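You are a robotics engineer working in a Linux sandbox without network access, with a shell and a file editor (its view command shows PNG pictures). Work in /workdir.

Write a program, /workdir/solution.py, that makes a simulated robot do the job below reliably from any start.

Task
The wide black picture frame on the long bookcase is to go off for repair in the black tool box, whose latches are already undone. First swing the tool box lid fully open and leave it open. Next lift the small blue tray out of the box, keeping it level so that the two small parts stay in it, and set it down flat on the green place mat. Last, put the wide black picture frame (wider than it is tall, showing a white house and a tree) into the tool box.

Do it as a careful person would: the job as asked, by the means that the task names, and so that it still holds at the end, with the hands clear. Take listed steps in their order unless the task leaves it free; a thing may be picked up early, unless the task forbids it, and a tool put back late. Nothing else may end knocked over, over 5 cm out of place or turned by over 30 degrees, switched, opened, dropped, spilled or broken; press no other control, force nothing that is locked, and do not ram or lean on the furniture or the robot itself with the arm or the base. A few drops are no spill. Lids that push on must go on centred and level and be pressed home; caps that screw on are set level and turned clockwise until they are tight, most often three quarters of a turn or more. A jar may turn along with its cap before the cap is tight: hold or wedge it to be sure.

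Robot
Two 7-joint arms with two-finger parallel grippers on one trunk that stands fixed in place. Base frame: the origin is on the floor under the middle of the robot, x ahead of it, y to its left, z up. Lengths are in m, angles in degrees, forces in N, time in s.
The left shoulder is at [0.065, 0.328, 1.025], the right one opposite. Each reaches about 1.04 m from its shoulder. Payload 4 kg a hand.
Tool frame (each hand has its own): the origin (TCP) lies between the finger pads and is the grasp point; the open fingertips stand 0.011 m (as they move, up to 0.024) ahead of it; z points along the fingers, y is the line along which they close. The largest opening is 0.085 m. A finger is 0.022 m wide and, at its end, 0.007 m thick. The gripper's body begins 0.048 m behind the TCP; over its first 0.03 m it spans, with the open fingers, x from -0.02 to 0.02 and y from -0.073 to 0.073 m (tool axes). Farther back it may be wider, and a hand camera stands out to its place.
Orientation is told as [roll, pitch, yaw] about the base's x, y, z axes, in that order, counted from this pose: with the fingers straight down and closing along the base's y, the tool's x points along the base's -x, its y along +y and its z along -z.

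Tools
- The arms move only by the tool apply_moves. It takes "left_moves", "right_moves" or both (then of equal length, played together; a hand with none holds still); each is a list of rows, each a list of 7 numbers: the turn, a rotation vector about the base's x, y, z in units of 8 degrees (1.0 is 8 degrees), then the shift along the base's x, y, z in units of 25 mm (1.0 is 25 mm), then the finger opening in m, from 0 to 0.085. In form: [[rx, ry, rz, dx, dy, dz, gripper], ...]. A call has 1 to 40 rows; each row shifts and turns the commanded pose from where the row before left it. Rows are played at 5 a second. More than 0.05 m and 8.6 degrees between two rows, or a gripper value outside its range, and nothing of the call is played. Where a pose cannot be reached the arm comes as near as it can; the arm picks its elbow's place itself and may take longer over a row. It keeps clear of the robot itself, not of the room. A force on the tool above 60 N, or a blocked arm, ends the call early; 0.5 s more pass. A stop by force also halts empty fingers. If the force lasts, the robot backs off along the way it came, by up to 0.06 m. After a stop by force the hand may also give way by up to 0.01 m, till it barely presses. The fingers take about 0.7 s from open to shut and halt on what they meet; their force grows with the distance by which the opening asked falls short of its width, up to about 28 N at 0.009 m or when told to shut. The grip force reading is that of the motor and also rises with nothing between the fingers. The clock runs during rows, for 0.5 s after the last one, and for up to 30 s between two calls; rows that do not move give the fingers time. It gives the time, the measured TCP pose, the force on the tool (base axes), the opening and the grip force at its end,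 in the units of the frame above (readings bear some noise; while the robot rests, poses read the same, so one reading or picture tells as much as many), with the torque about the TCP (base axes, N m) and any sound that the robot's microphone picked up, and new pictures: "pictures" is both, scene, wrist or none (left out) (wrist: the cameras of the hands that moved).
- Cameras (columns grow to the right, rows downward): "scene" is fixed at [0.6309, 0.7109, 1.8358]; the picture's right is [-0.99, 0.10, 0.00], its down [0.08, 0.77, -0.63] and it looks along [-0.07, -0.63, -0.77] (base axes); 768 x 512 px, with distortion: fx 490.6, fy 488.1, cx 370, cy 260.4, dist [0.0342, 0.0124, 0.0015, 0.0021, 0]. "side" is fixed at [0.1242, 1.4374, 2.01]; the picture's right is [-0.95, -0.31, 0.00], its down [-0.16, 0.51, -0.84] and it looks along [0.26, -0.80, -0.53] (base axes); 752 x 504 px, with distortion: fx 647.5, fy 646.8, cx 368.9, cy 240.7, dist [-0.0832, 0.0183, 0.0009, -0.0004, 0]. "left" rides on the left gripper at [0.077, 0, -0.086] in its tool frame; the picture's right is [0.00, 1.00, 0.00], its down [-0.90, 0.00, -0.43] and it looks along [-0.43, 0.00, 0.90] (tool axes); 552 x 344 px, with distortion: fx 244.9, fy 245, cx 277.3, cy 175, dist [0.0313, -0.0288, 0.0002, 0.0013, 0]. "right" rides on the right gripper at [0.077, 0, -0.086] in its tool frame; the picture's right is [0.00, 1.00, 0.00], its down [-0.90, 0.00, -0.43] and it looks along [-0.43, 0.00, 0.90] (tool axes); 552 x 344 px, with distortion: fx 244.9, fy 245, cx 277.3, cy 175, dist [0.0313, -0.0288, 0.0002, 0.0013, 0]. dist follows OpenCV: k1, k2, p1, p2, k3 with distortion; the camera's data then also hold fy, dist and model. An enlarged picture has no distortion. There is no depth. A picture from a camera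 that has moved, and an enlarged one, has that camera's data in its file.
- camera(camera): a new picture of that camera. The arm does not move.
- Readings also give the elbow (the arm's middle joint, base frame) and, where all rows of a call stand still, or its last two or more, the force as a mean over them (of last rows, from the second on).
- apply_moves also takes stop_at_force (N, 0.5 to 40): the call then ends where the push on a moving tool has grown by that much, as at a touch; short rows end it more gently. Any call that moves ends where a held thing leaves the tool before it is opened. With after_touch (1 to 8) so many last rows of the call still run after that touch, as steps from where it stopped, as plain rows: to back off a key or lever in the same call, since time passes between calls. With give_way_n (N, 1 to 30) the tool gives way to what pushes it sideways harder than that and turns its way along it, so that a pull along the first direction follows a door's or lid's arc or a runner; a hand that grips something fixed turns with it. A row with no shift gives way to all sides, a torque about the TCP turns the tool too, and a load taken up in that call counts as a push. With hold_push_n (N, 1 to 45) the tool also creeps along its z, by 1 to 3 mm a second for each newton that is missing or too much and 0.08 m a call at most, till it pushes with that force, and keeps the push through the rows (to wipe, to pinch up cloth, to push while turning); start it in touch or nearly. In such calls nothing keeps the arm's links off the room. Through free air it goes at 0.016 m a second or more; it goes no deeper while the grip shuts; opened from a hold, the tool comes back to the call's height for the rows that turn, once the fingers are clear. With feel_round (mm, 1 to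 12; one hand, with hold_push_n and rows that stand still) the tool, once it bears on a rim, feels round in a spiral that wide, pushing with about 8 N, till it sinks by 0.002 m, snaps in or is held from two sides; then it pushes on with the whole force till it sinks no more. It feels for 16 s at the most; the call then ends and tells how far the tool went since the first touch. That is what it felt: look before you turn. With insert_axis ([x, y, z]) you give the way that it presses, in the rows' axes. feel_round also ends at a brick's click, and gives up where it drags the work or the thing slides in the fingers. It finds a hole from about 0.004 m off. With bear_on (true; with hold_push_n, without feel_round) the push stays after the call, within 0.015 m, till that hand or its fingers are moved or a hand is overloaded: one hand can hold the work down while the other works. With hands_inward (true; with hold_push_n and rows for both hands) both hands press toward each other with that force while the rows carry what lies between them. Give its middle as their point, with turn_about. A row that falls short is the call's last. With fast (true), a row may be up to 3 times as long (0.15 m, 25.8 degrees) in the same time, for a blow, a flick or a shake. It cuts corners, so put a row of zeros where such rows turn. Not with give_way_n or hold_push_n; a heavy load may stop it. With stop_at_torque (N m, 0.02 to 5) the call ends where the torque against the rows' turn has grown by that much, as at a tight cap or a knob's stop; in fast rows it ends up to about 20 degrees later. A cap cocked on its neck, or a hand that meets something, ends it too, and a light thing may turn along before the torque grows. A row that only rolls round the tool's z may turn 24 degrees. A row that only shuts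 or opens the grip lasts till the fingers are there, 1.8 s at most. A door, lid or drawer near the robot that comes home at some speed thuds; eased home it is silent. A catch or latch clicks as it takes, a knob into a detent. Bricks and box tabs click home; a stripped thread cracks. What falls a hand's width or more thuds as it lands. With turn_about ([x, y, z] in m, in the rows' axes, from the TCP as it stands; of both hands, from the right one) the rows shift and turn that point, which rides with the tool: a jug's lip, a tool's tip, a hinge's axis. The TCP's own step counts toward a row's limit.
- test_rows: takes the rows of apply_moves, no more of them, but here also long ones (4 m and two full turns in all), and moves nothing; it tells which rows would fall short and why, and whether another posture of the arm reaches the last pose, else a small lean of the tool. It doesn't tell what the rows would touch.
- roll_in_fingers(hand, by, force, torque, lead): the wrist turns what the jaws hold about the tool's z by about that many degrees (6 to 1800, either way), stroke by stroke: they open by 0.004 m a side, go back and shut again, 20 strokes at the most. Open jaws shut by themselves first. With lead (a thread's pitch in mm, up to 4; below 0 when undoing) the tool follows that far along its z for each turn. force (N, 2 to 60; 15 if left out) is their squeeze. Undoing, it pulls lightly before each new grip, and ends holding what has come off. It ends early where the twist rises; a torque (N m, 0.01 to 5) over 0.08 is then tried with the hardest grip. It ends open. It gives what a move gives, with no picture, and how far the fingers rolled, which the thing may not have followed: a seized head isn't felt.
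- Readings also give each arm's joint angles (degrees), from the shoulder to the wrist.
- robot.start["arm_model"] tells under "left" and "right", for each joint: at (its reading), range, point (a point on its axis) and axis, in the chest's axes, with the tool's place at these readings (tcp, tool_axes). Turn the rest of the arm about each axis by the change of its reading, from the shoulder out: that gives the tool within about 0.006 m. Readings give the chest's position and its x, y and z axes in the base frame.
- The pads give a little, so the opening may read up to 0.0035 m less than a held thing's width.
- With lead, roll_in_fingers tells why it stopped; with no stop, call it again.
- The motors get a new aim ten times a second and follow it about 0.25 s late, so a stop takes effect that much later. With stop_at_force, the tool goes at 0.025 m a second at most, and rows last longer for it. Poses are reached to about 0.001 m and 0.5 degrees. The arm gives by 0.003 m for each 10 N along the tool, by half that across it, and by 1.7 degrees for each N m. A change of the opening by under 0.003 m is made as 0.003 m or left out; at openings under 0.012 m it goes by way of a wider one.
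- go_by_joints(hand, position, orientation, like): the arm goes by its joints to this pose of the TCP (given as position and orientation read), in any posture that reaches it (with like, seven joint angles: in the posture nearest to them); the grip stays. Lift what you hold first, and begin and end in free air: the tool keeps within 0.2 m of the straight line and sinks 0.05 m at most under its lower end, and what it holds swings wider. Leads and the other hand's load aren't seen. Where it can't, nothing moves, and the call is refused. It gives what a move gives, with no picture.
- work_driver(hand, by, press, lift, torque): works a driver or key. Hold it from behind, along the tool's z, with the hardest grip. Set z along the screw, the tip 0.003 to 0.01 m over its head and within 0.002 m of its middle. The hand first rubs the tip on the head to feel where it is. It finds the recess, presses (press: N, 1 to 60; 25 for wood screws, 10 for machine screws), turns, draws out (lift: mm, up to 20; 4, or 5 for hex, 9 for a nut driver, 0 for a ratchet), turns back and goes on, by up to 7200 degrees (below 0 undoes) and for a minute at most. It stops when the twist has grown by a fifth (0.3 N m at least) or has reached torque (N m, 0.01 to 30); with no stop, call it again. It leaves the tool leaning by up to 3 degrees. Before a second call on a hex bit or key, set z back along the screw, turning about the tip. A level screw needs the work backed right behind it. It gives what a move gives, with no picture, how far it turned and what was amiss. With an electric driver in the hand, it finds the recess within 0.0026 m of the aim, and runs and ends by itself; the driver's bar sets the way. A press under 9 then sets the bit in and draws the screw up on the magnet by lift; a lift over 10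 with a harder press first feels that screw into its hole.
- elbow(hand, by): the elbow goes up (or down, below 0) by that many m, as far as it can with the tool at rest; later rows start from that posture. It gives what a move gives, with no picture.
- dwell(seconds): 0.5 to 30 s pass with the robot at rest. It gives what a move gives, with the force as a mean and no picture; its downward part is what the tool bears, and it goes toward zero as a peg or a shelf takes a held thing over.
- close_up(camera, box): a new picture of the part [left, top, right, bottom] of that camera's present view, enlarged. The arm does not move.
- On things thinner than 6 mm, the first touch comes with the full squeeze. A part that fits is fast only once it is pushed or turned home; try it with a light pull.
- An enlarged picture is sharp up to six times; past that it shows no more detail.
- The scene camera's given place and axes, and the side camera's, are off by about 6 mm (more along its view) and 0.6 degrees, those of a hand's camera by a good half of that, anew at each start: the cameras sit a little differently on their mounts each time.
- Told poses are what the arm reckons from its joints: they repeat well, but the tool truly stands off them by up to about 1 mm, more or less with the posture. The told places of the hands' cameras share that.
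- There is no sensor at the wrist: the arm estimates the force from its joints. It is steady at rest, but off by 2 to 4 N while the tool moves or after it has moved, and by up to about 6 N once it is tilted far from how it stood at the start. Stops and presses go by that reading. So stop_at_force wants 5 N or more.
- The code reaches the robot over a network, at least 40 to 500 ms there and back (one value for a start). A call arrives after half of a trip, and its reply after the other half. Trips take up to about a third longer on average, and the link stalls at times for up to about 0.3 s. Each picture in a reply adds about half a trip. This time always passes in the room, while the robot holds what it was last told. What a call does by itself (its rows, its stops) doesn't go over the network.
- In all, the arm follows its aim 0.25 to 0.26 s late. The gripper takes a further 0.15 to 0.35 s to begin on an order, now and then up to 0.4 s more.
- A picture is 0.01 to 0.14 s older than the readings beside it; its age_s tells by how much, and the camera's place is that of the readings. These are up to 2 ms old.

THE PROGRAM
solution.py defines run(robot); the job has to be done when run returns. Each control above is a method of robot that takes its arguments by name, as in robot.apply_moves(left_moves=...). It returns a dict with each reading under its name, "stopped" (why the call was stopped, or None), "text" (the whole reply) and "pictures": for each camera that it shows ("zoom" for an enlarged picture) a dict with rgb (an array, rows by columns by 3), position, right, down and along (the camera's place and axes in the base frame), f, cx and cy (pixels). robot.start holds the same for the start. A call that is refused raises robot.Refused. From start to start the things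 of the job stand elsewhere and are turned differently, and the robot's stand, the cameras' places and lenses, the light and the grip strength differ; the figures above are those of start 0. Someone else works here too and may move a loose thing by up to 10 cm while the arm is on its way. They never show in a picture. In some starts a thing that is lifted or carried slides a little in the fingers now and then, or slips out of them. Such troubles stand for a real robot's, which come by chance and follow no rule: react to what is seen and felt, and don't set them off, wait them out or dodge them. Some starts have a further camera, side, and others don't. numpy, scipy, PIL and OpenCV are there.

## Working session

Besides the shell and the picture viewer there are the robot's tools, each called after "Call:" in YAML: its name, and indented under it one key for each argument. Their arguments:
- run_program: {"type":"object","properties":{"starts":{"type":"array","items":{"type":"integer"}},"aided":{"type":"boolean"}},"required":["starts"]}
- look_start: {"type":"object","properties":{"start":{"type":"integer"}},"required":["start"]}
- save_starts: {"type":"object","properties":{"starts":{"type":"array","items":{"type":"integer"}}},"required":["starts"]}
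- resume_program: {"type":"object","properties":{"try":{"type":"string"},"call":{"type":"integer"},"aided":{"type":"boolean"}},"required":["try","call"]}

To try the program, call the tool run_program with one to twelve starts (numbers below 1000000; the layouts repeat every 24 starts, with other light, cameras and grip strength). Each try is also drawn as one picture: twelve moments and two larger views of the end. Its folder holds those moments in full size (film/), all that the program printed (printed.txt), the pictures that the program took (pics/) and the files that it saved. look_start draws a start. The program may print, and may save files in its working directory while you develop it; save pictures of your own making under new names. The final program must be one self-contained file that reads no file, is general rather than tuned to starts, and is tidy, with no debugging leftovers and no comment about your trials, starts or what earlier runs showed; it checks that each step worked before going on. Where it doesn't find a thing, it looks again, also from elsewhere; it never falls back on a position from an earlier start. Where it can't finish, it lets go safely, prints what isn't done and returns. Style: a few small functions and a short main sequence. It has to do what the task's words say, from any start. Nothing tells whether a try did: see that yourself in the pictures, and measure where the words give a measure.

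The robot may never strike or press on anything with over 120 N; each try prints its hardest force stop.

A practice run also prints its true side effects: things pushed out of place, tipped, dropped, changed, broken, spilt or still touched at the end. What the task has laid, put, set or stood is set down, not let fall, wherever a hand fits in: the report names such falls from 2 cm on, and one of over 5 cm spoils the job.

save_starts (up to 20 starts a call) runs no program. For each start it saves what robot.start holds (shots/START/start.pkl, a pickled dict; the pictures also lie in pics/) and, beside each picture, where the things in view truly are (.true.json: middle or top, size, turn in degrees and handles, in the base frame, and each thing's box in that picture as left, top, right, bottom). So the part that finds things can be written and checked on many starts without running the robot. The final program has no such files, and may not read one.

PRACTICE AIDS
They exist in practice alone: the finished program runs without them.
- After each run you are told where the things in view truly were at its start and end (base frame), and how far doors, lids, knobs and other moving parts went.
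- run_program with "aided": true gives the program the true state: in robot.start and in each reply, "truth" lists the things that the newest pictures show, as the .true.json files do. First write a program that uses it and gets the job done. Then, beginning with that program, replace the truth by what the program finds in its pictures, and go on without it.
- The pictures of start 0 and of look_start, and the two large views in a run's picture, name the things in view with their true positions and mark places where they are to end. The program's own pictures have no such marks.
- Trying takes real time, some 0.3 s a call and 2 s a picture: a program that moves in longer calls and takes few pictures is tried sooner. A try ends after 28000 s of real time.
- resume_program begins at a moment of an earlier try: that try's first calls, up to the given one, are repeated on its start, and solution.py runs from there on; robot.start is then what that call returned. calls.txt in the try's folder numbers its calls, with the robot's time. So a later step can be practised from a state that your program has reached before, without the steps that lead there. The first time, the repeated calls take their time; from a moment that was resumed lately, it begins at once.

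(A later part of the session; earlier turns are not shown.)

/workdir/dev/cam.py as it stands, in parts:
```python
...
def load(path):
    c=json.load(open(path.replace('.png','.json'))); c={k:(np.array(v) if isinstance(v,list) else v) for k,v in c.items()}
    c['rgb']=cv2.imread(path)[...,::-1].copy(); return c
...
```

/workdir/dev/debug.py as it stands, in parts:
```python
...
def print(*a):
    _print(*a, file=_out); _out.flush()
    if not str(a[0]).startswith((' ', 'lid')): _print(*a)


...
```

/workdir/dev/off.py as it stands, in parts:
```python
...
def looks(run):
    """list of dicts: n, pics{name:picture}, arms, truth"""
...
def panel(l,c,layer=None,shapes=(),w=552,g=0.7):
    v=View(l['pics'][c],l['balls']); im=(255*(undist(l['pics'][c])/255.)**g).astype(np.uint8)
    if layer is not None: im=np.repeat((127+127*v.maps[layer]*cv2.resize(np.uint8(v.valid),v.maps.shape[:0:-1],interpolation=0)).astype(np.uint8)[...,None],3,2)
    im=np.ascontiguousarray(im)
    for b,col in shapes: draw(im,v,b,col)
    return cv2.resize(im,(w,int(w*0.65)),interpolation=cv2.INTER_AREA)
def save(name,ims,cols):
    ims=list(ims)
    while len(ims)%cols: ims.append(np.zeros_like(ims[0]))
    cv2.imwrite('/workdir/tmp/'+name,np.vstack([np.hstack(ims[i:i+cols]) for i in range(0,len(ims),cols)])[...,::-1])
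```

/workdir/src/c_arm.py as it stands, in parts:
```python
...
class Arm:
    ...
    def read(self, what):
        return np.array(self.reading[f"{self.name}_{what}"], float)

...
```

View /workdir/tmp/k3.png

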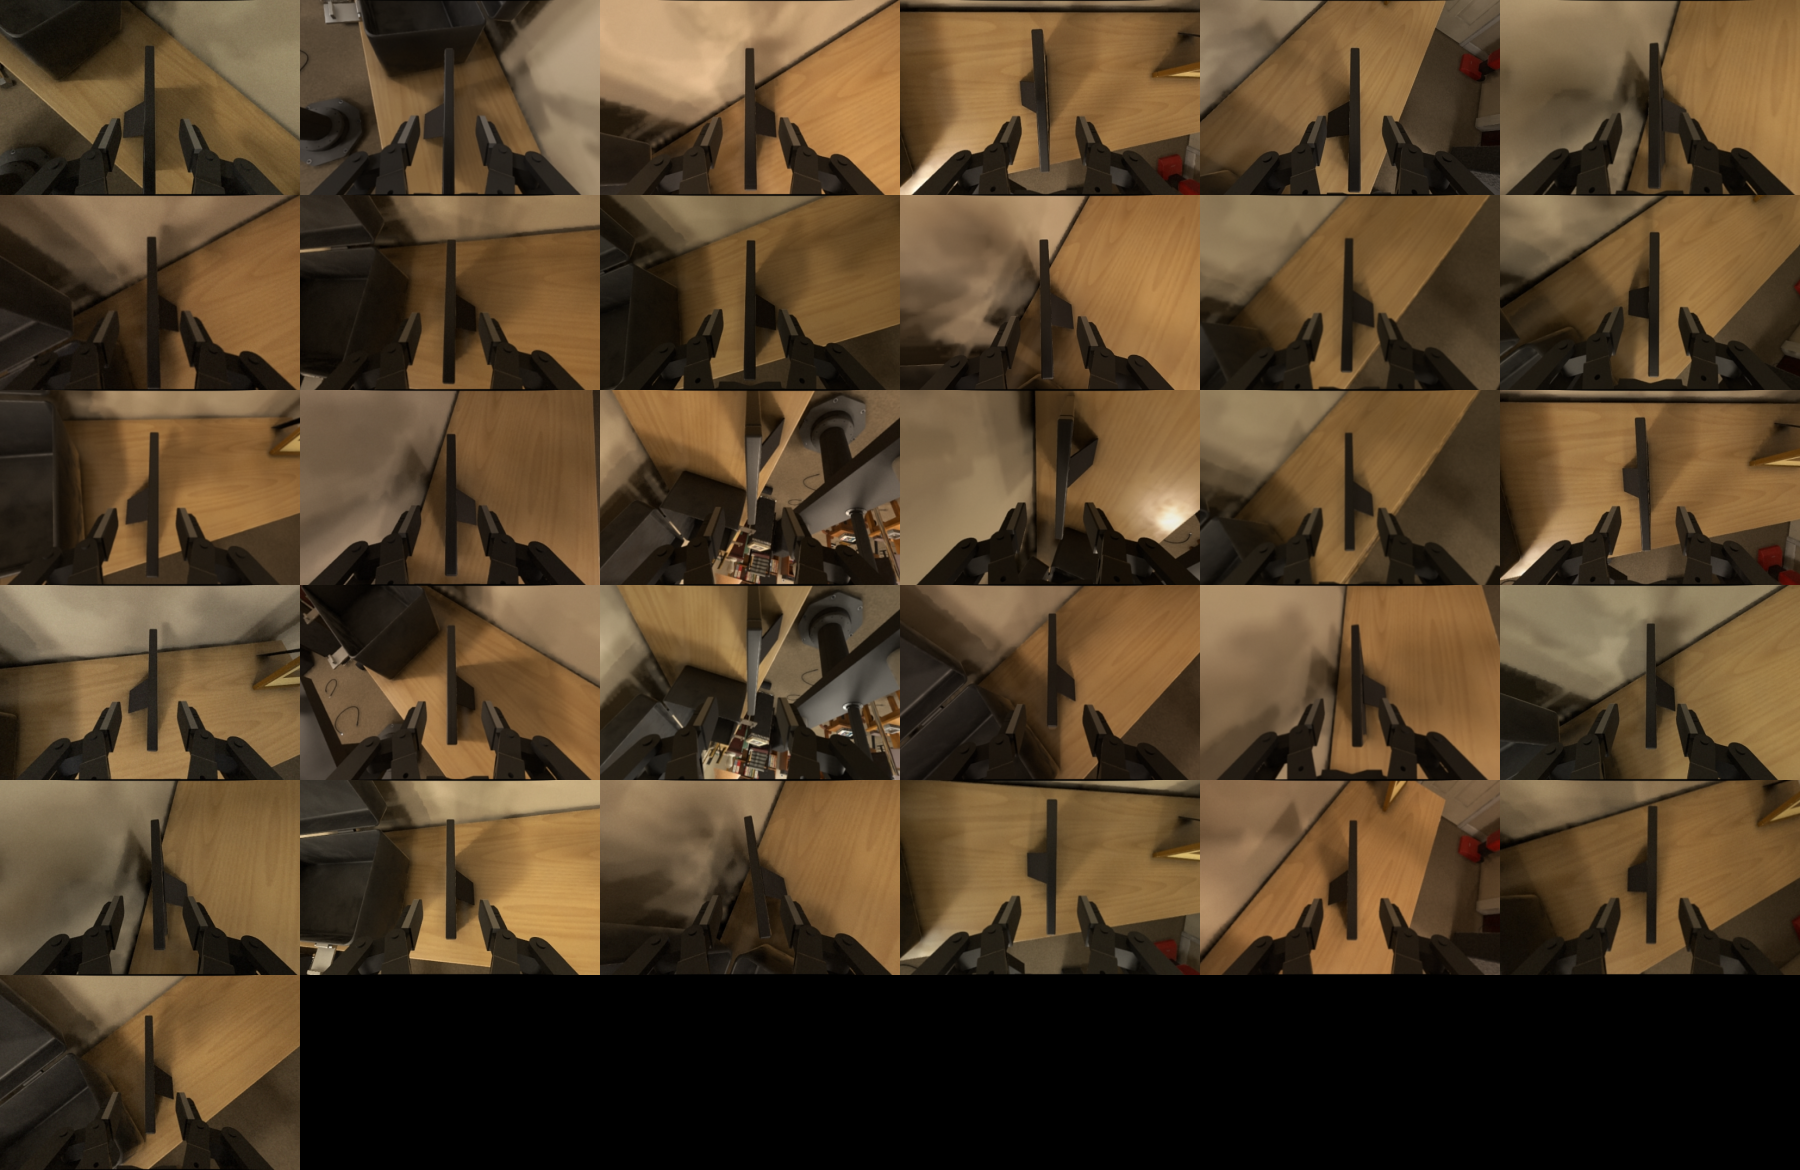

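```bash
cd /workdir && cat > tmp/k4.py <<'E'
exec(open('/workdir/dev/off.py').read())
L=looks('/workdir/runs/022_start112')
print([l['n'] for l in L])
ims=[]
for n in (140,150,160):
    l=[l for l in L if l['n']==n][0]
    print(l['T']['frame_t'])
    for c in l['pics']: 
        if c in ('scene','right') : ims.append(panel(l,c,None,[],g=0.5,w=700))
R=pickle.load(open('/workdir/runs/022_start112/log.pkl','rb'))
for n in (132,133):
    p=R[n][2]['pictures']['right']; ims.append(cv2.resize((255*(p['rgb']/255.)**0.5).astype(np.uint8),(700,455)))
save('k4.png',ims,2)
E
python3 tmp/k4.py; ls runs/022_start112 runs/022_start112/film
```

```text
[5, 10, 16, 43, 47, 51, 56, 60, 63, 67, 71, 82, 87, 90, 94, 99, 106, 111, 115, 122, 129, 140, 144, 150, 160, 168, 172, 178, 188, 196, 200, 206, 216]
{'name': 'picture frame', 'centre': [0.668, -0.027, 0.95], 'size': [0.172, 0.063, 0.144], 'yaw': -86.0, 'tilt': 102, 'foot_top_z': [0.905, 0.996]}
{'name': 'picture frame', 'centre': [0.668, -0.027, 0.95], 'size': [0.172, 0.063, 0.144], 'yaw': -86.0, 'tilt': 102, 'foot_top_z': [0.905, 0.996]}
{'name': 'picture frame', 'centre': [0.668, -0.027, 0.95], 'size': [0.172, 0.063, 0.144], 'yaw': -86.0, 'tilt': 102, 'foot_top_z': [0.905, 0.996]}
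runs/022_start112:
calls.txt
film
film.png
log.pkl
log.txt
pics
printed.txt
solution.py

runs/022_start112/film:
00_0s.png
01_34s.png
02_62s.png
03_103s.png
04_148s.png
05_188s.png
06_257s.png
07_327s.png
08_373s.png
09_411s.png
10_460s.png
11_494s.png
```

View /workdir/tmp/k4.png

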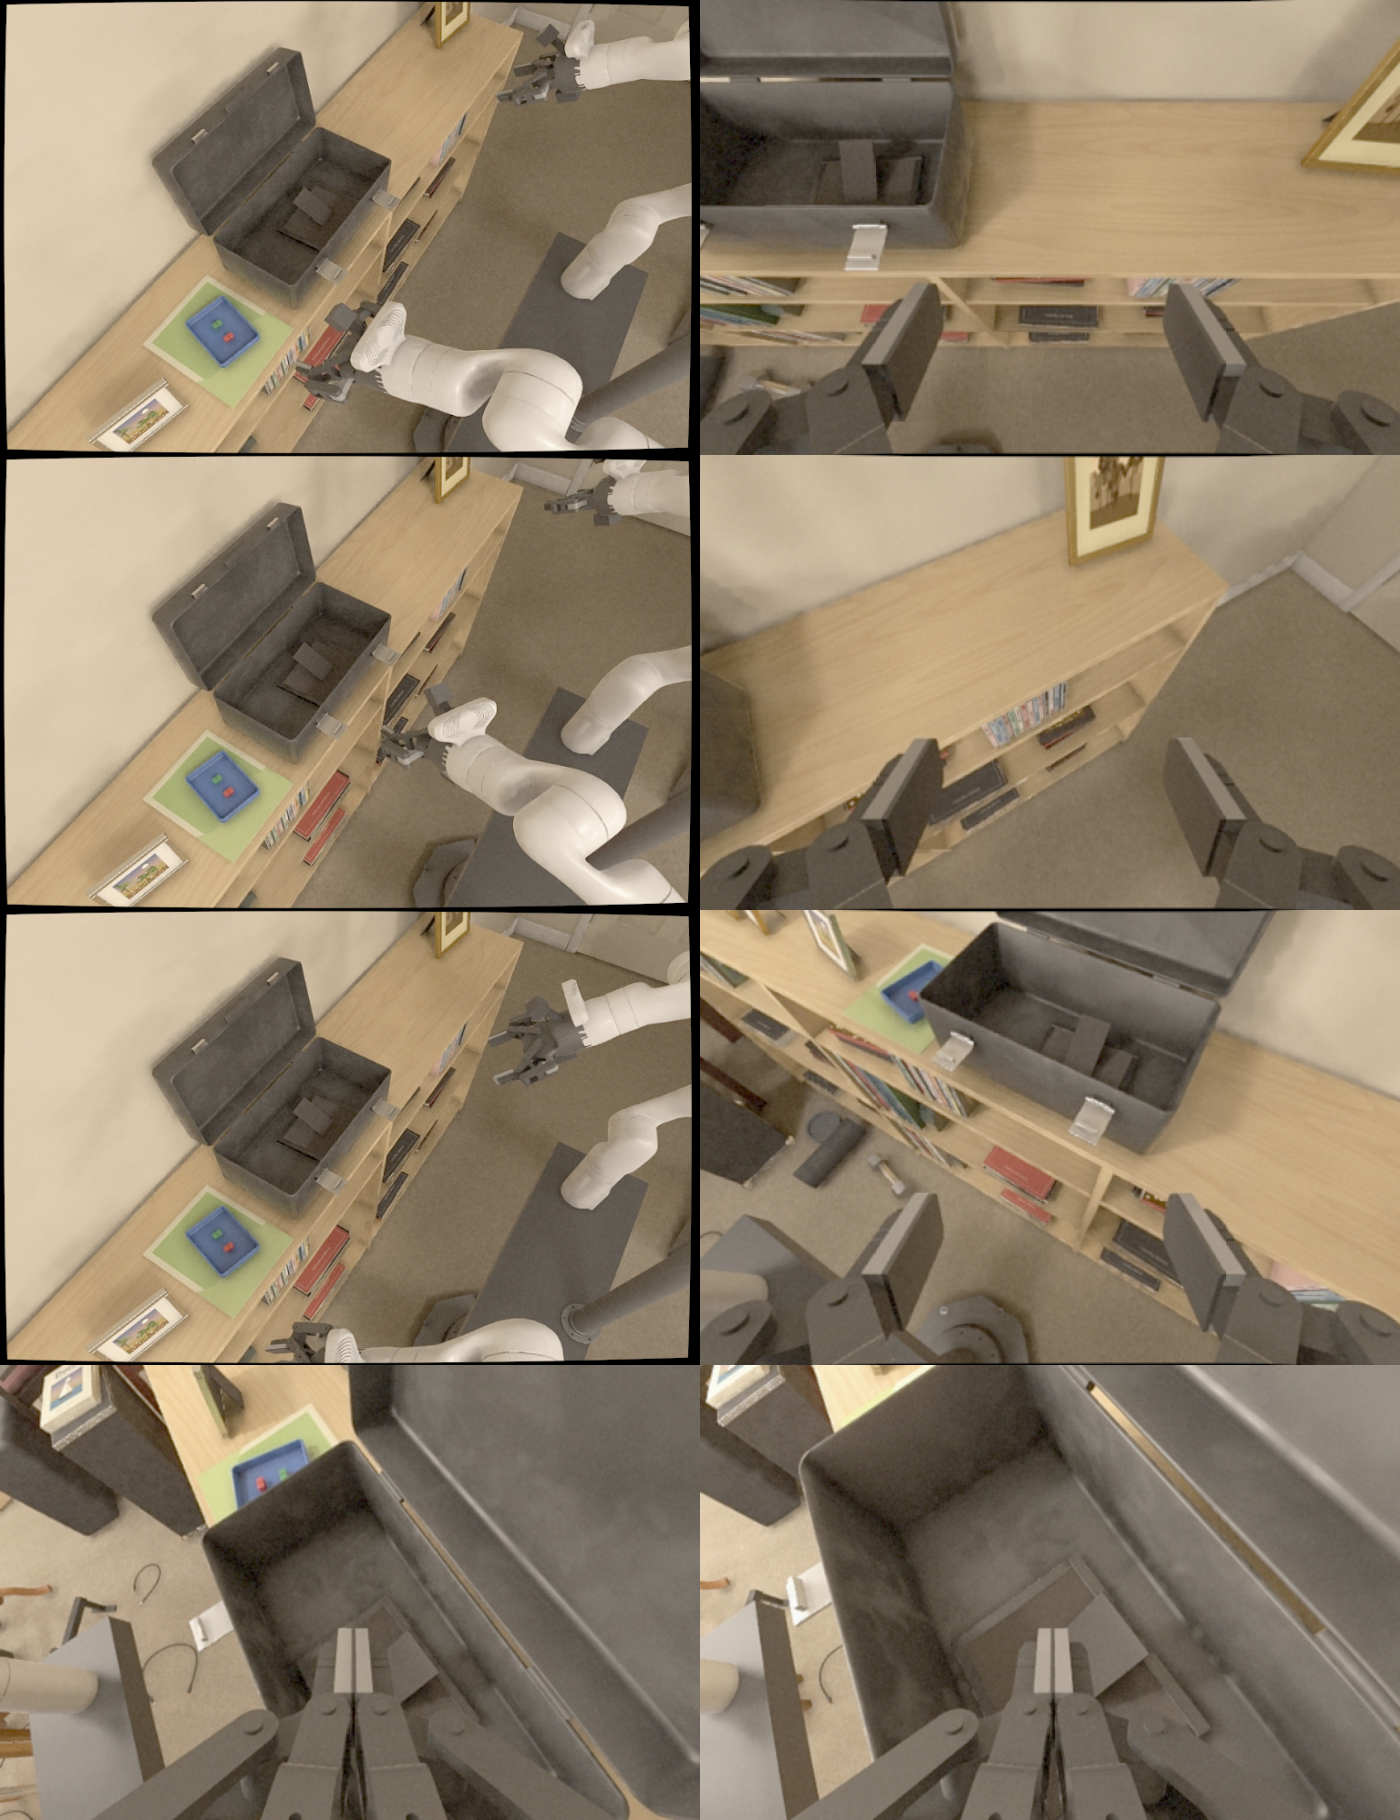

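```bash
cd /workdir; grep -n "" runs/022_start104/log.txt | sed -n '/mat at/,/frame at/p' | cut -c1-250 | head -50; echo; grep -n "" runs/022_start99/log.txt | sed -n '/mat at/,/frame at/p' | cut -c1-250 | head -70
```

```text
40: * mat at [729. 394. 930.] yaw -0.3 ERR [-0.7  3.9  0.  -0.2] match 0.84 2.1s
41:  #55 l t94 n4 p[ 388.9  193.9 1259.2] o[  0  52 158] F[-3.1  1.7  1.3] op85.2 q[ 13 -28  -4 108  -7  48   7]   
42:  #56 look [('tool box ', [0.898, 0.057, 1.153], 100.0), ('label dis', [0.732, 0.058, 0.944], 0), ('picture f', [0.746, -0.253, 1.002], 0)]
43: * tray at [736.  59. 934.] yaw -1.0 ERR [ 4.5  0.7  0.  -1. ] match 0.71 5.0s
44: * parts [[-4.0, -22.0], [-6.0, 16.0]]
45:  #62 l t106 n11 p[ 722.6  122.9 1044.6] o[  0  30 179] F[-1.2  0.8  0.2] op32.4 q[ 15  36 -13  66  23  54 -32]   
46:  #63 look [('tool box ', [0.898, 0.057, 1.153], 100.0), ('label dis', [0.732, 0.058, 0.944], 0), ('picture f', [0.746, -0.253, 1.002], 0)]
47: * confirm tray at [734.  60. 934.] yaw -1.2 ERR [ 2.1  1.6  0.  -1.2] match 0.89 moved 3 mm 0 deg
48: * parts [[2.0, 22.0], [0.0, -22.0]]
49:  #69 l t110 n1 p[ 720.7  123.3 1044.1] o[  0  30 179] F[-0.1  0.9  0.1] op32.4 q[ 15  35 -13  66  24  53 -33]   
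50:  #70 l t115 n8 p[766.1 121.2 970.5] o[  0  30 179] F[-2.9  0.1  4.9] op32.4 q[ 15  44 -11  64  25  46 -33] {'stop_at_force': 12.0}  
51:  #71 look [('tool box ', [0.898, 0.057, 1.153], 100.0), ('label dis', [0.734, 0.058, 0.944], 0), ('picture f', [0.746, -0.253, 1.002], 0)]
52: * confirm tray at [736.  58. 934.] yaw -2.2 ERR [ 2.  -0.2  0.  -1.2] match 0.83 moved 3 mm 1 deg
53:  #72 l t116 n3 p[766.2 121.4 970.2] o[  0  30 179] F[-3.1  0.7  8.1] op32.4 q[ 15  44 -11  64  24  46 -33]   
54:  #73 l t118 n3 p[766.6 123.  969.2] o[  0  31 179] F[-0.8  0.7  6.2] op4.0 q[ 15  44 -11  65  25  45 -33] {'pictures': 'wrist'}  
55:      held [('label dis', [-28.0, -64.0, -25.0], 0)]
56:  #74 l t125 n28 p[ 687.4  450.2 1109.6] o[   0   29 -120] F[ 1.1  0.7 -0.9] op4.0 q[  4  35   6  54  22  77 -61] {'pictures': 'wrist'}  
57:      held [('label dis', [41.0, -55.0, -29.0], 2), ('picture f', [38.0, 149.0, -120.0], 0)]
58:  #75 l t134 n40 p[ 756.2  121.6 1072.7] o[  0  30 179] F[-2.3  1.2  0. ] op4.0 q[ 15  40 -13  53  22  61 -28] {'pictures': 'wrist'}  
59:      held [('label dis', [-26.0, -64.0, -33.0], 7)]
60:  #76 l t137 n13 p[765.5 120.8 995.1] o[  0  30 179] F[-0.5  0.3 -0.3] op4.0 q[ 15  43 -12  62  24  50 -32] {'pictures': 'wrist'}  
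61:      held [('label dis', [-26.0, -63.0, -31.0], 6)]
62:  #77 l t138 n1 p[766.2 123.  995.5] o[  0  30 179] F[-0.7  0.3 -0.8] op4.0 q[ 14  43 -13  61  24  50 -31] {'stop_at_force': 5.0, 'pictures': 'wrist'}  
63:      held [('label dis', [-27.0, -63.0, -32.0], 6)]
64:  #78 l t142 n19 p[766.  121.7 971. ] o[  0  30 179] F[-0.4  0.9  2.2] op4.0 q[ 15  44 -12  64  25  47 -33] {'stop_at_force': 5.0, 'pictures': 'wrist'} stopped in row 15 (left hand): the force on the tool changed by as muc 
65:      held [('label dis', [-28.0, -63.0, -27.0], 0)]
66:  #79 l t143 n7 p[765.6 121.8 971. ] o[  0  30 179] F[-1.1  1.3  1.7] op4.0 q[ 15  44 -12  64  25  46 -33] {'stop_at_force': 5.0, 'pictures': 'wrist'} stopped in row 4 (left hand): the force on the tool changed by as much 
67:      held [('label dis', [-28.0, -63.0, -27.0], 0)]
68:  #80 l t145 n3 p[765.7 121.7 970.9] o[  0  30 179] F[-0.9  1.4  1. ] op32.0 q[ 15  44 -12  64  25  46 -33]   
69:move_tray: the left hand did not get there (out of reach)
70:  #81 l t149 n13 p[ 738.2  121.8 1107.2] o[  0  30 179] F[-0.3 -0.1  0.2] op32.0 q[ 15  37 -13  52  21  65 -27]   
71:  #82 l t152 n10 p[ 400.3  224.3 1260.1] o[  0  52 163] F[-2.7  1.4  0.8] op32.0 q[ 10 -28  -3 108  -5  48   5]   
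72:  #83 l t155 n1 p[ 399.4  224.2 1260.1] o[  0  52 163] F[-2.2  1.3  1.2] op85.2 q[ 10 -28  -3 108  -5  48   5]   
73:  #84 l t156 n0 p[ 414.5  328.5 1260. ] o[  0  52 180] F[-0.5  1.6  0.3] op85.2 q[  0 -28   0 108   0  48   0]   
74:  #85 look [('tool box ', [0.898, 0.057, 1.153], 100.0), ('label dis', [0.738, 0.059, 0.944], 0), ('picture f', [0.746, -0.253, 1.002], 0)]
75: * lid 104.0 100.0
76: * mat at [730. 393. 930.] yaw -0.5 ERR [-0.2  2.9  0.  -0.5] match 0.84 2.0s
77:  #93 l t163 n4 p[ 389.4  194.5 1260.1] o[ -1  52 158] F[-1.8  1.3  0.4] op85.2 q[ 12 -28  -4 108  -7  48   6]   
78:  #94 look [('tool box ', [0.898, 0.057, 1.153], 100.0), ('label dis', [0.738, 0.059, 0.944], 0), ('picture f', [0.746, -0.253, 1.002], 0)]
79: * tray at [741.  60. 934.] yaw -2.3 ERR [ 3.5  0.7  0.  -1.2] match 0.71 5.2s
80: * parts [[-2.0, -18.0], [-8.0, 24.0]]
81:  #100 l t176 n11 p[ 719.6  124.3 1044.9] o[  0  30 178] F[-1.3  0.9  0.5] op32.4 q[ 15  35 -13  67  22  52 -31]   
82:  #101 look [('tool box ', [0.898, 0.057, 1.153], 100.0), ('label dis', [0.738, 0.059, 0.944], 0), ('picture f', [0.746, -0.253, 1.002], 0)]
83: * confirm tray at [740.  61. 934.] yaw -0.8 ERR [1.6 1.6 0.  0.2] match 0.88 moved 2 mm 1 deg
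84: * parts [[-4.0, 24.0], [0.0, -20.0]]
85:  #107 l t181 n2 p[ 760.2  123.4 1066.5] o[  0  30 179] F[-1.1  0.1  0.1] op32.4 q[ 15  40 -12  53  21  60 -27]   
86:  #108 l t185 n9 p[760.5 123.3 966.7] o[  0  30 179] F[-1.5  1.6  0.8] op32.4 q[ 15  43 -11  66  25  46 -34] {'stop_at_force': 12.0}  
87:  #109 look [('tool box ', [0.898, 0.057, 1.153], 100.0), ('label dis', [0.738, 0.059, 0.944], 0), ('picture f', [0.746, -0.253, 1.002], 0)]
88: * confirm tray at [740.  60. 934.] yaw -1.8 ERR [ 1.6  1.2  0.  -0.8] match 0.80 moved 0 mm 1 deg
89:  #110 l t187 n1 p[760.7 123.2 965.7] o[  0  30 179] F[-2.   1.6  1. ] op32.4 q[ 15  43 -11  66  25  45 -34]   

40: * mat at [630. 343. 930.] yaw 0.5 ERR [0.3 3.2 0.  0.5] match 0.80 2.5s
41:  #55 l t93 n5 p[ 369.4  153.1 1260.6] o[  0  52 151] F[-1.5 -0.9 -0.1] op85.1 q[ 18 -28  -4 108 -10  48   9]   
42:  #56 look [('tool box ', [0.8, 0.01, 1.153], 100.0), ('label dis', [0.634, 0.01, 0.944], 0), ('picture f', [0.608, -0.283, 1.002], 0)]
43: * tray at [638.   9. 934.] yaw 1.2 ERR [ 4.5 -1.   0.   1.2] match 0.75 3.4s
44: * parts [[0.0, -20.0], [-2.0, 20.0]]
45:  #62 l t101 n9 p[ 615.    71.5 1052.9] o[   0   15 -179] F[-1.9 -1.1  0.6] op31.5 q[ 19  34 -20  61  21  74 -39]   
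46:  #63 look [('tool box ', [0.8, 0.01, 1.153], 100.0), ('label dis', [0.634, 0.01, 0.944], 0), ('picture f', [0.608, -0.283, 1.002], 0)]
47: * confirm tray at [635.  13. 934.] yaw 0.3 ERR [1.2 2.7 0.  0.3] match 0.80 moved 5 mm 1 deg
48: * parts [[0.0, -18.0], [-2.0, 20.0]]
49:  #69 l t106 n1 p[ 618.4   75.  1053.6] o[   0   10 -180] F[-1.2 -1.6  1.6] op31.5 q[ 18  38 -21  54  18  82 -35]   
50:  #70 l t110 n8 p[635.   76.3 965.3] o[   0   10 -179] F[-1.9 -1.1  0.8] op31.5 q[ 17  42 -19  62  19  69 -37] {'stop_at_force': 12.0}  
51:  #71 look [('tool box ', [0.8, 0.01, 1.153], 100.0), ('label dis', [0.634, 0.01, 0.944], 0), ('picture f', [0.608, -0.283, 1.002], 0)]
52: * confirm tray at [635.  11. 934.] yaw 0.5 ERR [1.2 1.3 0.  0.5] match 0.72 moved 1 mm 0 deg
53:  #72 l t111 n1 p[635.   76.1 965.8] o[   0   10 -180] F[-1.7 -1.3  1.2] op31.5 q[ 17  42 -19  62  19  69 -36]   
54:  #73 l t112 n3 p[635.2  76.1 966.1] o[   0   10 -180] F[-2.1 -1.1  0.7] op3.9 q[ 17  42 -20  62  19  70 -36] {'pictures': 'wrist'}  
55:      held [('label dis', [-1.0, -63.0, -22.0], 0)]
56:  #74 l t114 n25 p[ 628.5   74.7 1031.3] o[   0   10 -180] F[-2.2 -0.8 -0.1] op0.0 q[ 18  40 -19  55  18  79 -35] {'pictures': 'wrist'} stopped in row 5 (left hand): the held thing left the tool; the comman 
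57:      held [('label dis', [5.0, -62.0, -87.0], 0)]
58:  #75 l t116 n3 p[ 628.5   74.6 1031.1] o[   0   10 -180] F[-2.2 -0.8  0.3] op32.0 q[ 18  40 -19  55  18  79 -35]   
59:move_tray: the left hand did not get there (stopped in row 5 (left hand): the held thing left the tool; the commanded pose is now the measured one)
60:  #76 l t118 n7 p[ 618.8   74.4 1106.9] o[   0   10 -180] F[-0.9 -2.3 -0.5] op32.0 q[ 20  39 -19  42  18  92 -32]   
61:  #77 l t120 n8 p[ 383.   181.4 1260.1] o[  0  52 156] F[-1.7 -0.2  1.5] op32.0 q[ 12 -28  -5 108 -11  48  10]   
62:  #78 l t121 n1 p[ 383.6  180.6 1259.6] o[  0  52 156] F[-2.3 -0.3  0.5] op85.1 q[ 12 -28  -5 108 -11  48  10]   
63:  #79 l t123 n0 p[ 415.2  328.6 1259.7] o[   0   52 -180] F[-1.7 -1.2  1.2] op85.1 q[ -2 -28  -1 108  -2  48   2]   
64:  #80 look [('tool box ', [0.8, 0.01, 1.153], 100.0), ('label dis', [0.633, 0.013, 0.944], 0), ('picture f', [0.608, -0.283, 1.002], 0)]
65: * lid 100.0 100.0
66: * mat at [630. 344. 930.] yaw 0.7 ERR [0.3 3.7 0.  0.8] match 0.81 2.1s
67:  #88 l t129 n5 p[ 368.7  152.6 1260.1] o[  0  52 151] F[-1.9 -2.  -1.3] op85.1 q[ 15 -28  -6 108 -12  49  11]   
68:  #89 look [('tool box ', [0.8, 0.01, 1.153], 100.0), ('label dis', [0.633, 0.013, 0.944], 0), ('picture f', [0.608, -0.283, 1.002], 0)]
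69: * tray at [637.  14. 934.] yaw 1.3 ERR [4.2 1.5 0.  1.2] match 0.74 3.4s
70: * parts [[0.0, -20.0], [2.0, 16.0]]
71:  #95 l t138 n9 p[ 613.    76.8 1052.4] o[   0   15 -179] F[-0.9 -0.8  0.3] op32.4 q[ 17  34 -23  63  22  74 -40]   
72:  #96 look [('tool box ', [0.8, 0.01, 1.153], 100.0), ('label dis', [0.633, 0.013, 0.944], 0), ('picture f', [0.608, -0.283, 1.002], 0)]
73: * confirm tray at [634.  15. 934.] yaw 1.7 ERR [1.4 2.4 0.  1.7] match 0.80 moved 3 mm 0 deg
74: * parts [[2.0, 18.0], [-2.0, -20.0]]
75:  #102 l t142 n1 p[ 616.7   77.7 1055.5] o[   0   10 -178] F[-1.8 -0.9  1.1] op32.4 q[ 17  38 -23  54  20  83 -37]   
76:  #103 l t146 n8 p[632.8  79.2 966.2] o[   0   10 -178] F[-1.9 -1.7  1.3] op32.4 q[ 16  42 -22  63  21  70 -39] {'stop_at_force': 12.0}  
77:  #104 look [('tool box ', [0.8, 0.01, 1.153], 100.0), ('label dis', [0.633, 0.013, 0.944], 0), ('picture f', [0.608, -0.283, 1.002], 0)]
78: * confirm tray at [633.  15. 934.] yaw -0.4 ERR [ 0.4  2.4  0.  -0.4] match 0.73 moved 1 mm 2 deg
79:  #105 l t147 n1 p[632.5  77.9 965. ] o[   0   10 -178] F[-1.3 -0.9 -0.4] op32.4 q[ 16  42 -21  63  21  70 -39]   
80:  #106 l t149 n3 p[632.5  78.  964.9] o[   0   10 -178] F[-1.8 -1.1 -0.2] op3.9 q[ 16  42 -21  63  21  70 -39] {'pictures': 'wrist'}  
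81:      held [('label dis', [2.0, -63.0, -21.0], 0)]
82:  #107 l t154 n24 p[ 567.8  342.5 1115.8] o[  0  10 -89] F[-0.8 -1.8 -0.6] op3.9 q[  3  28  -3  58  11  95 -96] {'pictures': 'wrist'}  
83:      held [('label dis', [63.0, 1.0, -26.0], 1)]
84:  #108 l t160 n11 p[567.3 342.8 994.7] o[  0  10 -89] F[-1.7 -0.3  0.1] op3.9 q[  4  30  -2  77  11  74 -99] {'stop_at_force': 5.0, 'pictures': 'wrist'}  
85:      held [('label dis', [63.0, 1.0, -32.0], 3)]
86:  #109 l t164 n20 p[568.  342.7 971.8] o[  0  10 -90] F[-1.5 -0.9  1.7] op3.9 q[   2   31   -4   80   12   71 -100] {'stop_at_force': 5.0, 'pictures': 'wrist'} stopped in row 15 (left hand): the force on the tool changed by as muc 
87:      held [('label dis', [63.0, 1.0, -29.0], 0)]
88:  #110 l t165 n8 p[567.9 342.6 971.8] o[  0  10 -90] F[-0.7 -1.5  1.4] op3.9 q[   2   31   -4   80   12   71 -100] {'stop_at_force': 5.0, 'pictures': 'wrist'} stopped in row 3 (left hand): the force on the tool changed by as much 
89:      held [('label dis', [63.0, 0.0, -29.0], 0)]
90:  #111 l t166 n3 p[567.9 342.6 971.8] o[  0  10 -90] F[-0.7 -1.5  0.7] op32.0 q[   2   31   -4   80   12   71 -100]   
91:  #112 l t169 n12 p[ 567.3  333.1 1106.9] o[  0  10 -90] F[-2.1  0.8 -0.4] op32.0 q[  4  28  -2  60  11  94 -96]   
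92:  #113 l t173 n13 p[ 415.5  331.7 1259.1] o[   0   52 -180] F[-2.2 -0.5  0.6] op32.0 q[ 21 -29   8 109  18  50 -18]   
93:  #114 l t174 n1 p[ 416.2  331.7 1260.3] o[   0   52 -180] F[-2.1 -1.6  0.4] op85.1 q[ 21 -29   8 108  18  50 -18]   
94:  #115 l t176 n0 p[ 414.8  328.3 1260. ] o[   0   52 -180] F[-3.4  0.5  0.8] op85.1 q[  0 -28   0 108   0  48  -1]   
95:  #116 look [('tool box ', [0.8, 0.01, 1.153], 100.0), ('label dis', [0.631, 0.343, 0.943], 0), ('picture f', [0.608, -0.283, 1.002], 0)]
96: * tray at [637. 345. 933.] yaw 91.0 ERR [ 5.8  2.1  0.  -0. ] match 0.72 2.6s
97: * mat at [630. 342. 930.] yaw -0.0 ERR [-0.2  2.2  0.   0. ] match 0.48 2.2s
98:  #120 l t182 n1 p[ 414.5  338.3 1259.8] o[   0   52 -179] F[-2.2 -0.8  0.1] op85.1 q[  0 -28   1 108   1  48   0]   
99:  #121 look [('tool box ', [0.8, 0.01, 1.153], 100.0), ('label dis', [0.631, 0.343, 0.943], 0), ('picture f', [0.608, -0.283, 1.002], 0)]
100: * parts [[-30.0, -38.0], [26.0, -6.0]]
101:  #122 l t183 n1 p[ 414.7  338.5 1259.7] o[   0   52 -179] F[-1.8 -0.3 -0.6] op85.1 q[  0 -28   1 108   1  48   0]   
102:  #123 l t184 n0 p[ 415.1  328.8 1259.6] o[   0   52 -180] F[-2.   0.8 -0.2] op85.1 q[  0 -28   0 108   0  48  -1]   
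103:  #124 look [('tool box ', [0.8, 0.01, 1.153], 100.0), ('label dis', [0.631, 0.343, 0.943], 0), ('picture f', [0.608, -0.283, 1.002], 0)]
104: * lid 100.0 100.0
105: * frame at [ 606. -281.  930.] yaw 144.5 ERR [-1.6  1.8  0.  -1.5] match 0.71 15.0s
```

```bash
cd /workdir && cat tmp/j5.py; cat tmp/e2.py; cat tmp/r1.py; cat dev/res.sh dev/exp.sh; ls dev tmp | head -150
```

```text
import sys; sys.path.insert(0,'/workdir/dev')
from off import *
for run in sys.argv[1:]:
    L=pickle.load(open(f'{run}/log.pkl','rb')); out=[]; first=None
    for n,(name,k,r) in enumerate(L):
        if name!='apply_moves' or 'truth' not in r: continue
        h='left' if 'left_moves' in k else 'right'
        tr=[t for t in r['truth'] if t['name']=='label dish']
        if not tr or r[h+'_opening']>0.008: continue
        t=tr[0]; P=shift(*r[h+'_position'])@turn('xyz',r[h+'_orientation'])@turn('y',180)
        rel=(inverse(P)@np.r_[t['centre'],1])[:3]*1000
        if np.linalg.norm(rel)>120: continue
        TP=placed(*t['centre'][:2],t['yaw']+90,t['centre'][2])
        caps=[int(round(1000*(inverse(TP)@np.r_[c['centre'],1])[1])) for c in r['truth'] if c['name']=='fader cap']
        s='%s t%s c%s'%(rel.round().astype(int),t['tilt'],sorted(caps))
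        if not out or s!=out[-1]: out.append(s)
    print(run[5:],' | '.join(out[:4]))
def run(robot):
    robot = Resumed(robot); arm = Arm(robot, 'left'); arm.opening = 0.024
    arm.reading = robot.dwell(seconds=0.5)
    TP = state(robot, arm, 'start'); TP = placed(*TP[:2, 3], (heading(TP[:2, 0]) + 90) % 180 - 90, 0.934)
    held = shift(0.048, 0, 0.032) @ pointing(-90, 15)
    lean = held @ shift(z=-0.004) @ turn('x', 14)
    if (TP @ lean)[0, 2] < 0: lean = held @ shift(z=-0.004) @ turn('x', -14)
    arm.move([shift(-0.02, 0.02, 0.14) @ arm.pose], GENTLE)
    arm.move([shift(z=0.03) @ TP @ lean @ shift(z=-0.11)], GENTLE)
    arm.move([TP @ lean @ shift(z=-0.09), TP @ lean], GENTLE, stop_at_force=12.0); state(robot, arm, 'astride')
    arm.move([shift(-0.04) @ TP @ held], 0.004); state(robot, arm, 'drawn')
    arm.grip(0.0); state(robot, arm, 'shut')
    p = arm.pose
    def at(y, z, a): return shift(-0.0003 * a, y, z) @ shift(*p[:3, 3]) @ turn('z', a) @ shift(*-p[:3, 3]) @ p
    for y, z, a in ((0.02, 0.05, 20), (0.04, 0.1, 40), (0.06, 0.15, 60), (0.15, 0.15, 75), (0.25, 0.15, 90), (0.33, 0.15, 90), (0.33, 0.04, 90)):
        arm.play(arm.rows([at(y, z, a)], BRISK)); state(robot, arm, 'go')
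def _run(robot):
    cell = resumed_cell(robot)
    print(attempt(cell, stow_frame, 3)); attempt(cell, Cell.rest)
#!/bin/bash
# dev/res.sh file : dev build whose _run(robot) comes from the file; resumed_cell(robot) gives a Cell with the true box
cd /workdir; cat src/[a-e]_*.py dev/debug.py dev/res_lib.py $1 > solution.py; python3 -m py_compile solution.py; rm -rf __pycache__
#!/bin/bash
# dev/exp.sh file : library + an experiment's own run()
cd /workdir; cat src/[a-e]_*.py dev/exp_lib.py $1 > solution.py; python3 -m py_compile solution.py; rm -rf __pycache__
dev:
base.py
build.sh
cam.py
debug.py
exp.sh
exp_lib.py
mont.py
off.py
res.sh
res_lib.py
t_plan.py
t_see.py

tmp:
boxdata.pkl
cal.py
col.py
e1.py
e2.py
ev.py
g1.png
g2.png
h1.png
h2.png
h3.png
h4.png
h5.png
h6.png
h7.png
h8.png
held.py
i1.png
i1.py
i2.py
i3.py
i4.py
i5.png
i5.py
i6.py
i7.png
i7.py
j1.py
j10.py
j10.txt
j1a.txt
j2.py
j2a.txt
j2b.txt
j3.py
j3a.png
j3b.png
j4.png
j4.py
j5.py
j6.png
j6.py
j7.py
j7a.txt
j8.py
j9.py
k1.png
k1.py
k2.pkl
k2.py
k3.png
k3.py
k4.png
k4.py
m0.png
m1.png
m2.png
m3.png
mont.py
o1.txt
o2.txt
r1.py
tr.py
```

```bash
cd /workdir && for r in runs/022_*; do echo $r; grep -E "parts|held.*label" $r/log.txt | cut -c1-70 | tr '\n' ' ' | sed 's/ \+/ /g; s/held \[(.label dis., //g' | cut -c1-700; echo; done
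```

```text
runs/022_start101
 * parts [[0.0, 20.0], [-2.0, -20.0]] * parts [[-2.0, -22.0], [-2.0, 20.0]] [-25.0, 64.0, -26.0], 0)] [18.0, 66.0, -26.0], 1)] [18.0, 66.0, -26.0], 1)] [19.0, 65.0, -26.0], 0)] * parts [[2.0, 20.0], [2.0, -20.0]] 

runs/022_start103
 * parts [[-2.0, -20.0], [0.0, 22.0]] * parts [[-2.0, -20.0], [0.0, 20.0]] [-0.0, -63.0, -21.0], 0)] [62.0, -2.0, -22.0], 0)] [63.0, -2.0, -21.0], 0)] [64.0, -3.0, -21.0], 0)] * parts [[2.0, -18.0], [2.0, 20.0]] 

runs/022_start104
 * parts [[-4.0, -22.0], [-6.0, 16.0]] * parts [[2.0, 22.0], [0.0, -22.0]] [-28.0, -64.0, -25.0], 0)] [41.0, -55.0, -29.0], 2), ('picture f', [38. [-26.0, -64.0, -33.0], 7)] [-26.0, -63.0, -31.0], 6)] [-27.0, -63.0, -32.0], 6)] [-28.0, -63.0, -27.0], 0)] [-28.0, -63.0, -27.0], 0)] * parts [[-2.0, -18.0], [-8.0, 24.0]] * parts [[-4.0, 24.0], [0.0, -20.0]] [-23.0, -63.0, -22.0], 0)] [43.0, -52.0, -22.0], 0)] [44.0, -52.0, -22.0], 0), ('picture f', [40. [44.0, -52.0, -22.0], 0), ('picture f', [39. * parts [[0.0, -18.0], [-2.0, 24.0]] 

runs/022_start105
 * parts [[-4.0, 20.0], [-2.0, -22.0]] * parts [[-4.0, 20.0], [-2.0, -22.0]] [-2.0, -63.0, -22.0], 0)] [64.0, -1.0, -22.0], 1)] [64.0, -1.0, -23.0], 1)] [64.0, -1.0, -22.0], 0)] * parts [[0.0, -18.0], [0.0, 20.0]] 

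runs/022_start107
 * parts [[-2.0, -20.0], [0.0, 20.0]] * parts [[0.0, -20.0], [-2.0, 18.0]] [-3.0, -63.0, -22.0], 0)] [63.0, -2.0, -22.0], 1)] [63.0, -1.0, -22.0], 1)] [63.0, -2.0, -22.0], 0)] * parts [[-2.0, -20.0], [0.0, 20.0]] 

runs/022_start108
 * parts [[-4.0, -22.0], [-10.0, 20.0]] * parts [[0.0, 18.0], [-2.0, -22.0]] [-6.0, -64.0, -22.0], 0)] [59.0, -22.0, -23.0], 0)] [60.0, -22.0, -23.0], 1), ('picture f', [56. [60.0, -22.0, -23.0], 0)] * parts [[2.0, 20.0], [-2.0, -22.0]] 

runs/022_start110
 * parts [[0.0, -20.0], [-6.0, 20.0]] * parts [[-12.0, 20.0], [0.0, -20.0]] [-14.0, -61.0, -23.0], 0)] [58.0, -26.0, -22.0], 0)] [58.0, -26.0, -26.0], 3), ('picture f', [55. [59.0, -26.0, -24.0], 2), ('picture f', [55. * parts [[0.0, -18.0], [2.0, 22.0]] 

runs/022_start112
 * parts [[0.0, -20.0], [-6.0, 20.0]] * parts [[0.0, 20.0], [0.0, -20.0]] [-7.0, -63.0, -23.0], 0)] [59.0, -24.0, -22.0], 0)] [58.0, -23.0, -23.0], 1)] [59.0, -23.0, -23.0], 0)] * parts [[0.0, -18.0], [2.0, 20.0]] 

runs/022_start116
 * parts [[-2.0, -20.0], [0.0, 20.0]] * parts [[-2.0, -22.0], [-2.0, 20.0]] [-46.0, -44.0, -21.0], 0)] [42.0, -47.0, -21.0], 0)] [42.0, -47.0, -21.0], 1)] [42.0, -47.0, -21.0], 0)] * parts [[-2.0, -20.0], [-2.0, 20.0]] 

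runs/022_start119
 * parts [[-4.0, -22.0], [-6.0, 20.0]] * parts [[-4.0, -26.0], [-4.0, 16.0]] [-7.0, -62.0, -22.0], 0)] [60.0, -19.0, -23.0], 0)] [60.0, -19.0, -22.0], 0), ('picture f', [57. [60.0, -18.0, -22.0], 0)] * parts [[0.0, -20.0], [2.0, 22.0]] 

runs/022_start98
 * parts [[-4.0, -20.0], [-6.0, 20.0]] * parts [[-2.0, -18.0], [-2.0, 20.0]] [-9.0, -63.0, -22.0], 0)] [59.0, -25.0, -22.0], 0)] [59.0, -25.0, -23.0], 0)] [59.0, -26.0, -22.0], 0)] * parts [[0.0, -18.0], [2.0, 22.0]] 

runs/022_start99
 * parts [[0.0, -20.0], [-2.0, 20.0]] * parts [[0.0, -18.0], [-2.0, 20.0]] [-1.0, -63.0, -22.0], 0)] [5.0, -62.0, -87.0], 0)] * parts [[0.0, -20.0], [2.0, 16.0]] * parts [[2.0, 18.0], [-2.0, -20.0]] [2.0, -63.0, -21.0], 0)] [63.0, 1.0, -26.0], 1)] [63.0, 1.0, -32.0], 3)] [63.0, 1.0, -29.0], 0)] [63.0, 0.0, -29.0], 0)] * parts [[-30.0, -38.0], [26.0, -6.0]] 
```

```bash
cd /workdir && cat > tmp/k5.py <<'E'
exec(open('/workdir/dev/off.py').read())
R=pickle.load(open('/workdir/runs/022_start104/log.pkl','rb'))
name,k,r=R[74]
rows=np.array(k['left_moves']); p0=R[73][2]
print(r['text'][:1200]); 
print(np.array(p0['left_position'])*1000+rows[:,3:6].sum(0)*25, rows[:,:3].sum(0)*8)
R=pickle.load(open('/workdir/runs/022_start99/log.pkl','rb'))
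for n in range(106,122):
    r=R[n][2]
    if 'truth' in r: print(n,[(t['centre'],t['size'],t['yaw'],t['tilt']) for t in r['truth'] if t['name'] in('fader cap',)])
print([t for t in R[121][2]['truth'] if 'cap' in t['name']])
E
python3 tmp/k5.py; cat dev/res_lib.py dev/exp_lib.py
```

```text
time: 124.7
left_position: [0.6874, 0.4502, 1.1096]
left_orientation: [-0.3, 28.7, -120.5]
left_contact_force: [1.1, 0.7, -0.9]
left_wrist_torque: [-0.13, 0.19, 0.08]
left_opening: 0.004
left_gripper_force: 35.0
left_joint angles: [3.5, 34.6, 6.0, 53.6, 21.6, 77.4, -60.7]
left_elbow: [0.2989, 0.3209, 1.371]
right_position: [0.4147, -0.3283, 1.26]
right_orientation: [0.0, 51.9, -179.8]
right_contact_force: [-0.5, -0.1, 2.1]
right_wrist_torque: [0.27, 0.24, 0.09]
right_opening: 0.0852
right_gripper_force: 0.0
right_joint angles: [0.1, -28.1, 0.1, 108.0, 0.0, 48.2, 0.1]
right_elbow: [-0.138, -0.336, 1.3963]
left joints allow a turn about the tool's z of: [250.0, -140.0]
chest position: [0.0, -0.0, 1.025]
chest axes: [[1.0, 0.0, 0.0], [0.0, 1.0, 0.0], [0.0, 0.0, 1.0]]
[ 690.   451.5 1117.3] [ 0.1  0.7 61. ]
106 [([0.634, 0.034, 0.944], [0.012, 0.02, 0.012], -88.0, 0), ([0.634, -0.005, 0.944], [0.012, 0.02, 0.012], -89.0, 0)]
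107 [([0.638, 0.37, 1.089], [0.012, 0.02, 0.012], -122.0, 90), ([0.671, 0.315, 1.09], [0.012, 0.02, 0.012], 27.0, 1)]
108 [([0.637, 0.371, 0.963], [0.012, 0.02, 0.012], 169.0, 87), ([0.67, 0.315, 0.96], [0.012, 0.02, 0.012], 27.0, 3)]
109 [([0.639, 0.37, 0.943], [0.012, 0.02, 0.012], 67.0, 90), ([0.671, 0.314, 0.943], [0.012, 0.02, 0.012], 26.0, 0)]
110 [([0.639, 0.37, 0.943], [0.012, 0.02, 0.012], 65.0, 90), ([0.671, 0.314, 0.943], [0.012, 0.02, 0.012], 26.0, 0)]
111 [([0.639, 0.37, 0.943], [0.012, 0.02, 0.012], 174.0, 90), ([0.671, 0.314, 0.943], [0.012, 0.02, 0.012], 26.0, 0)]
112 [([0.639, 0.37, 0.943], [0.012, 0.02, 0.012], 174.0, 90), ([0.671, 0.314, 0.943], [0.012, 0.02, 0.012], 26.0, 0)]
113 [([0.639, 0.37, 0.943], [0.012, 0.02, 0.012], 174.0, 90), ([0.671, 0.314, 0.943], [0.012, 0.02, 0.012], 26.0, 0)]
114 [([0.639, 0.37, 0.943], [0.012, 0.02, 0.012], 174.0, 90), ([0.671, 0.314, 0.943], [0.012, 0.02, 0.012], 26.0, 0)]
115 [([0.639, 0.37, 0.943], [0.012, 0.02, 0.012], 174.0, 90), ([0.671, 0.314, 0.943], [0.012, 0.02, 0.012], 26.0, 0)]
116 [([0.639, 0.37, 0.943], [0.012, 0.02, 0.012], 174.0, 90), ([0.671, 0.314, 0.943], [0.012, 0.02, 0.012], 26.0, 0)]
117 [([0.639, 0.37, 0.943], [0.012, 0.02, 0.012], 174.0, 90), ([0.671, 0.314, 0.943], [0.012, 0.02, 0.012], 26.0, 0)]
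118 [([0.639, 0.37, 0.943], [0.012, 0.02, 0.012], 174.0, 90), ([0.671, 0.314, 0.943], [0.012, 0.02, 0.012], 26.0, 0)]
119 [([0.639, 0.37, 0.943], [0.012, 0.02, 0.012], 174.0, 90), ([0.671, 0.314, 0.943], [0.012, 0.02, 0.012], 26.0, 0)]
120 [([0.639, 0.37, 0.943], [0.012, 0.02, 0.012], 174.0, 90), ([0.671, 0.314, 0.943], [0.012, 0.02, 0.012], 26.0, 0)]
121 [([0.639, 0.37, 0.943], [0.012, 0.02, 0.012], 174.0, 90), ([0.671, 0.314, 0.943], [0.012, 0.02, 0.012], 26.0, 0)]
[{'name': 'fader cap', 'centre': [0.639, 0.37, 0.943], 'size': [0.012, 0.02, 0.012], 'yaw': 174.0, 'tilt': 90, 'foot_top_z': [0.937, 0.949]}, {'name': 'fader cap', 'centre': [0.671, 0.314, 0.943], 'size': [0.012, 0.02, 0.012], 'yaw': 26.0, 'tilt': 0, 'foot_top_z': [0.937, 0.949]}]


def resumed_cell(robot):
    robot.start = dict(robot.start)
    robot.start.setdefault('arm_model', {h: {'point': [0, [0.065, y, 0]]} for h, y in (('left', .328), ('right', -.328))})
    names = []
    for c in ('scene', 'right', 'left', 'side'):
        try: robot.camera(camera=c); names.append(c)
        except robot.Refused: pass
    robot.start['pictures'] = dict.fromkeys(names)
    cell = Cell(robot); cell.box = TRUE['box'] @ shift(0.002, 0.002)
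    for a in cell.arms: a.opening = min(WIDE, max(float(a.read('opening')), 0))
    return cell


import pickle
np.set_printoptions(suppress=True, precision=1, linewidth=220)
def state(robot, arm, tag=''):
    r = robot.camera(camera=arm.name); tr = r['truth']
    t = [t for t in tr if t['name'] == 'label dish']
    if not t: print(tag, 'no tray'); return
    t = t[0]; TP = placed(*t['centre'][:2], t['yaw'] + 90, t['centre'][2])
    print(tag, 'hand', (arm.pose[:3, 3] * 1000).round(), 'op %.1f' % (1000 * arm.read('opening')), 'rel', ((inverse(arm.pose) @ TP)[:3, 3] * 1000).round(), 'tilt', t['tilt'],
          [((1000 * (inverse(TP) @ np.r_[c['centre'], 1])[:2]).round().tolist(), c['tilt']) for c in tr if c['name'] == 'fader cap'], arm.reading['stopped'] or '')
    return TP
class Resumed:
    def __init__(s, robot): s.r = robot; s.Refused = robot.Refused; s.start = dict(robot.start); s.start.setdefault('arm_model', {h: {'point': [0, [0.065, y, 0]]} for h, y in (('left', .328), ('right', -.328))})
    def __getattr__(s, n): return getattr(s.r, n)
```

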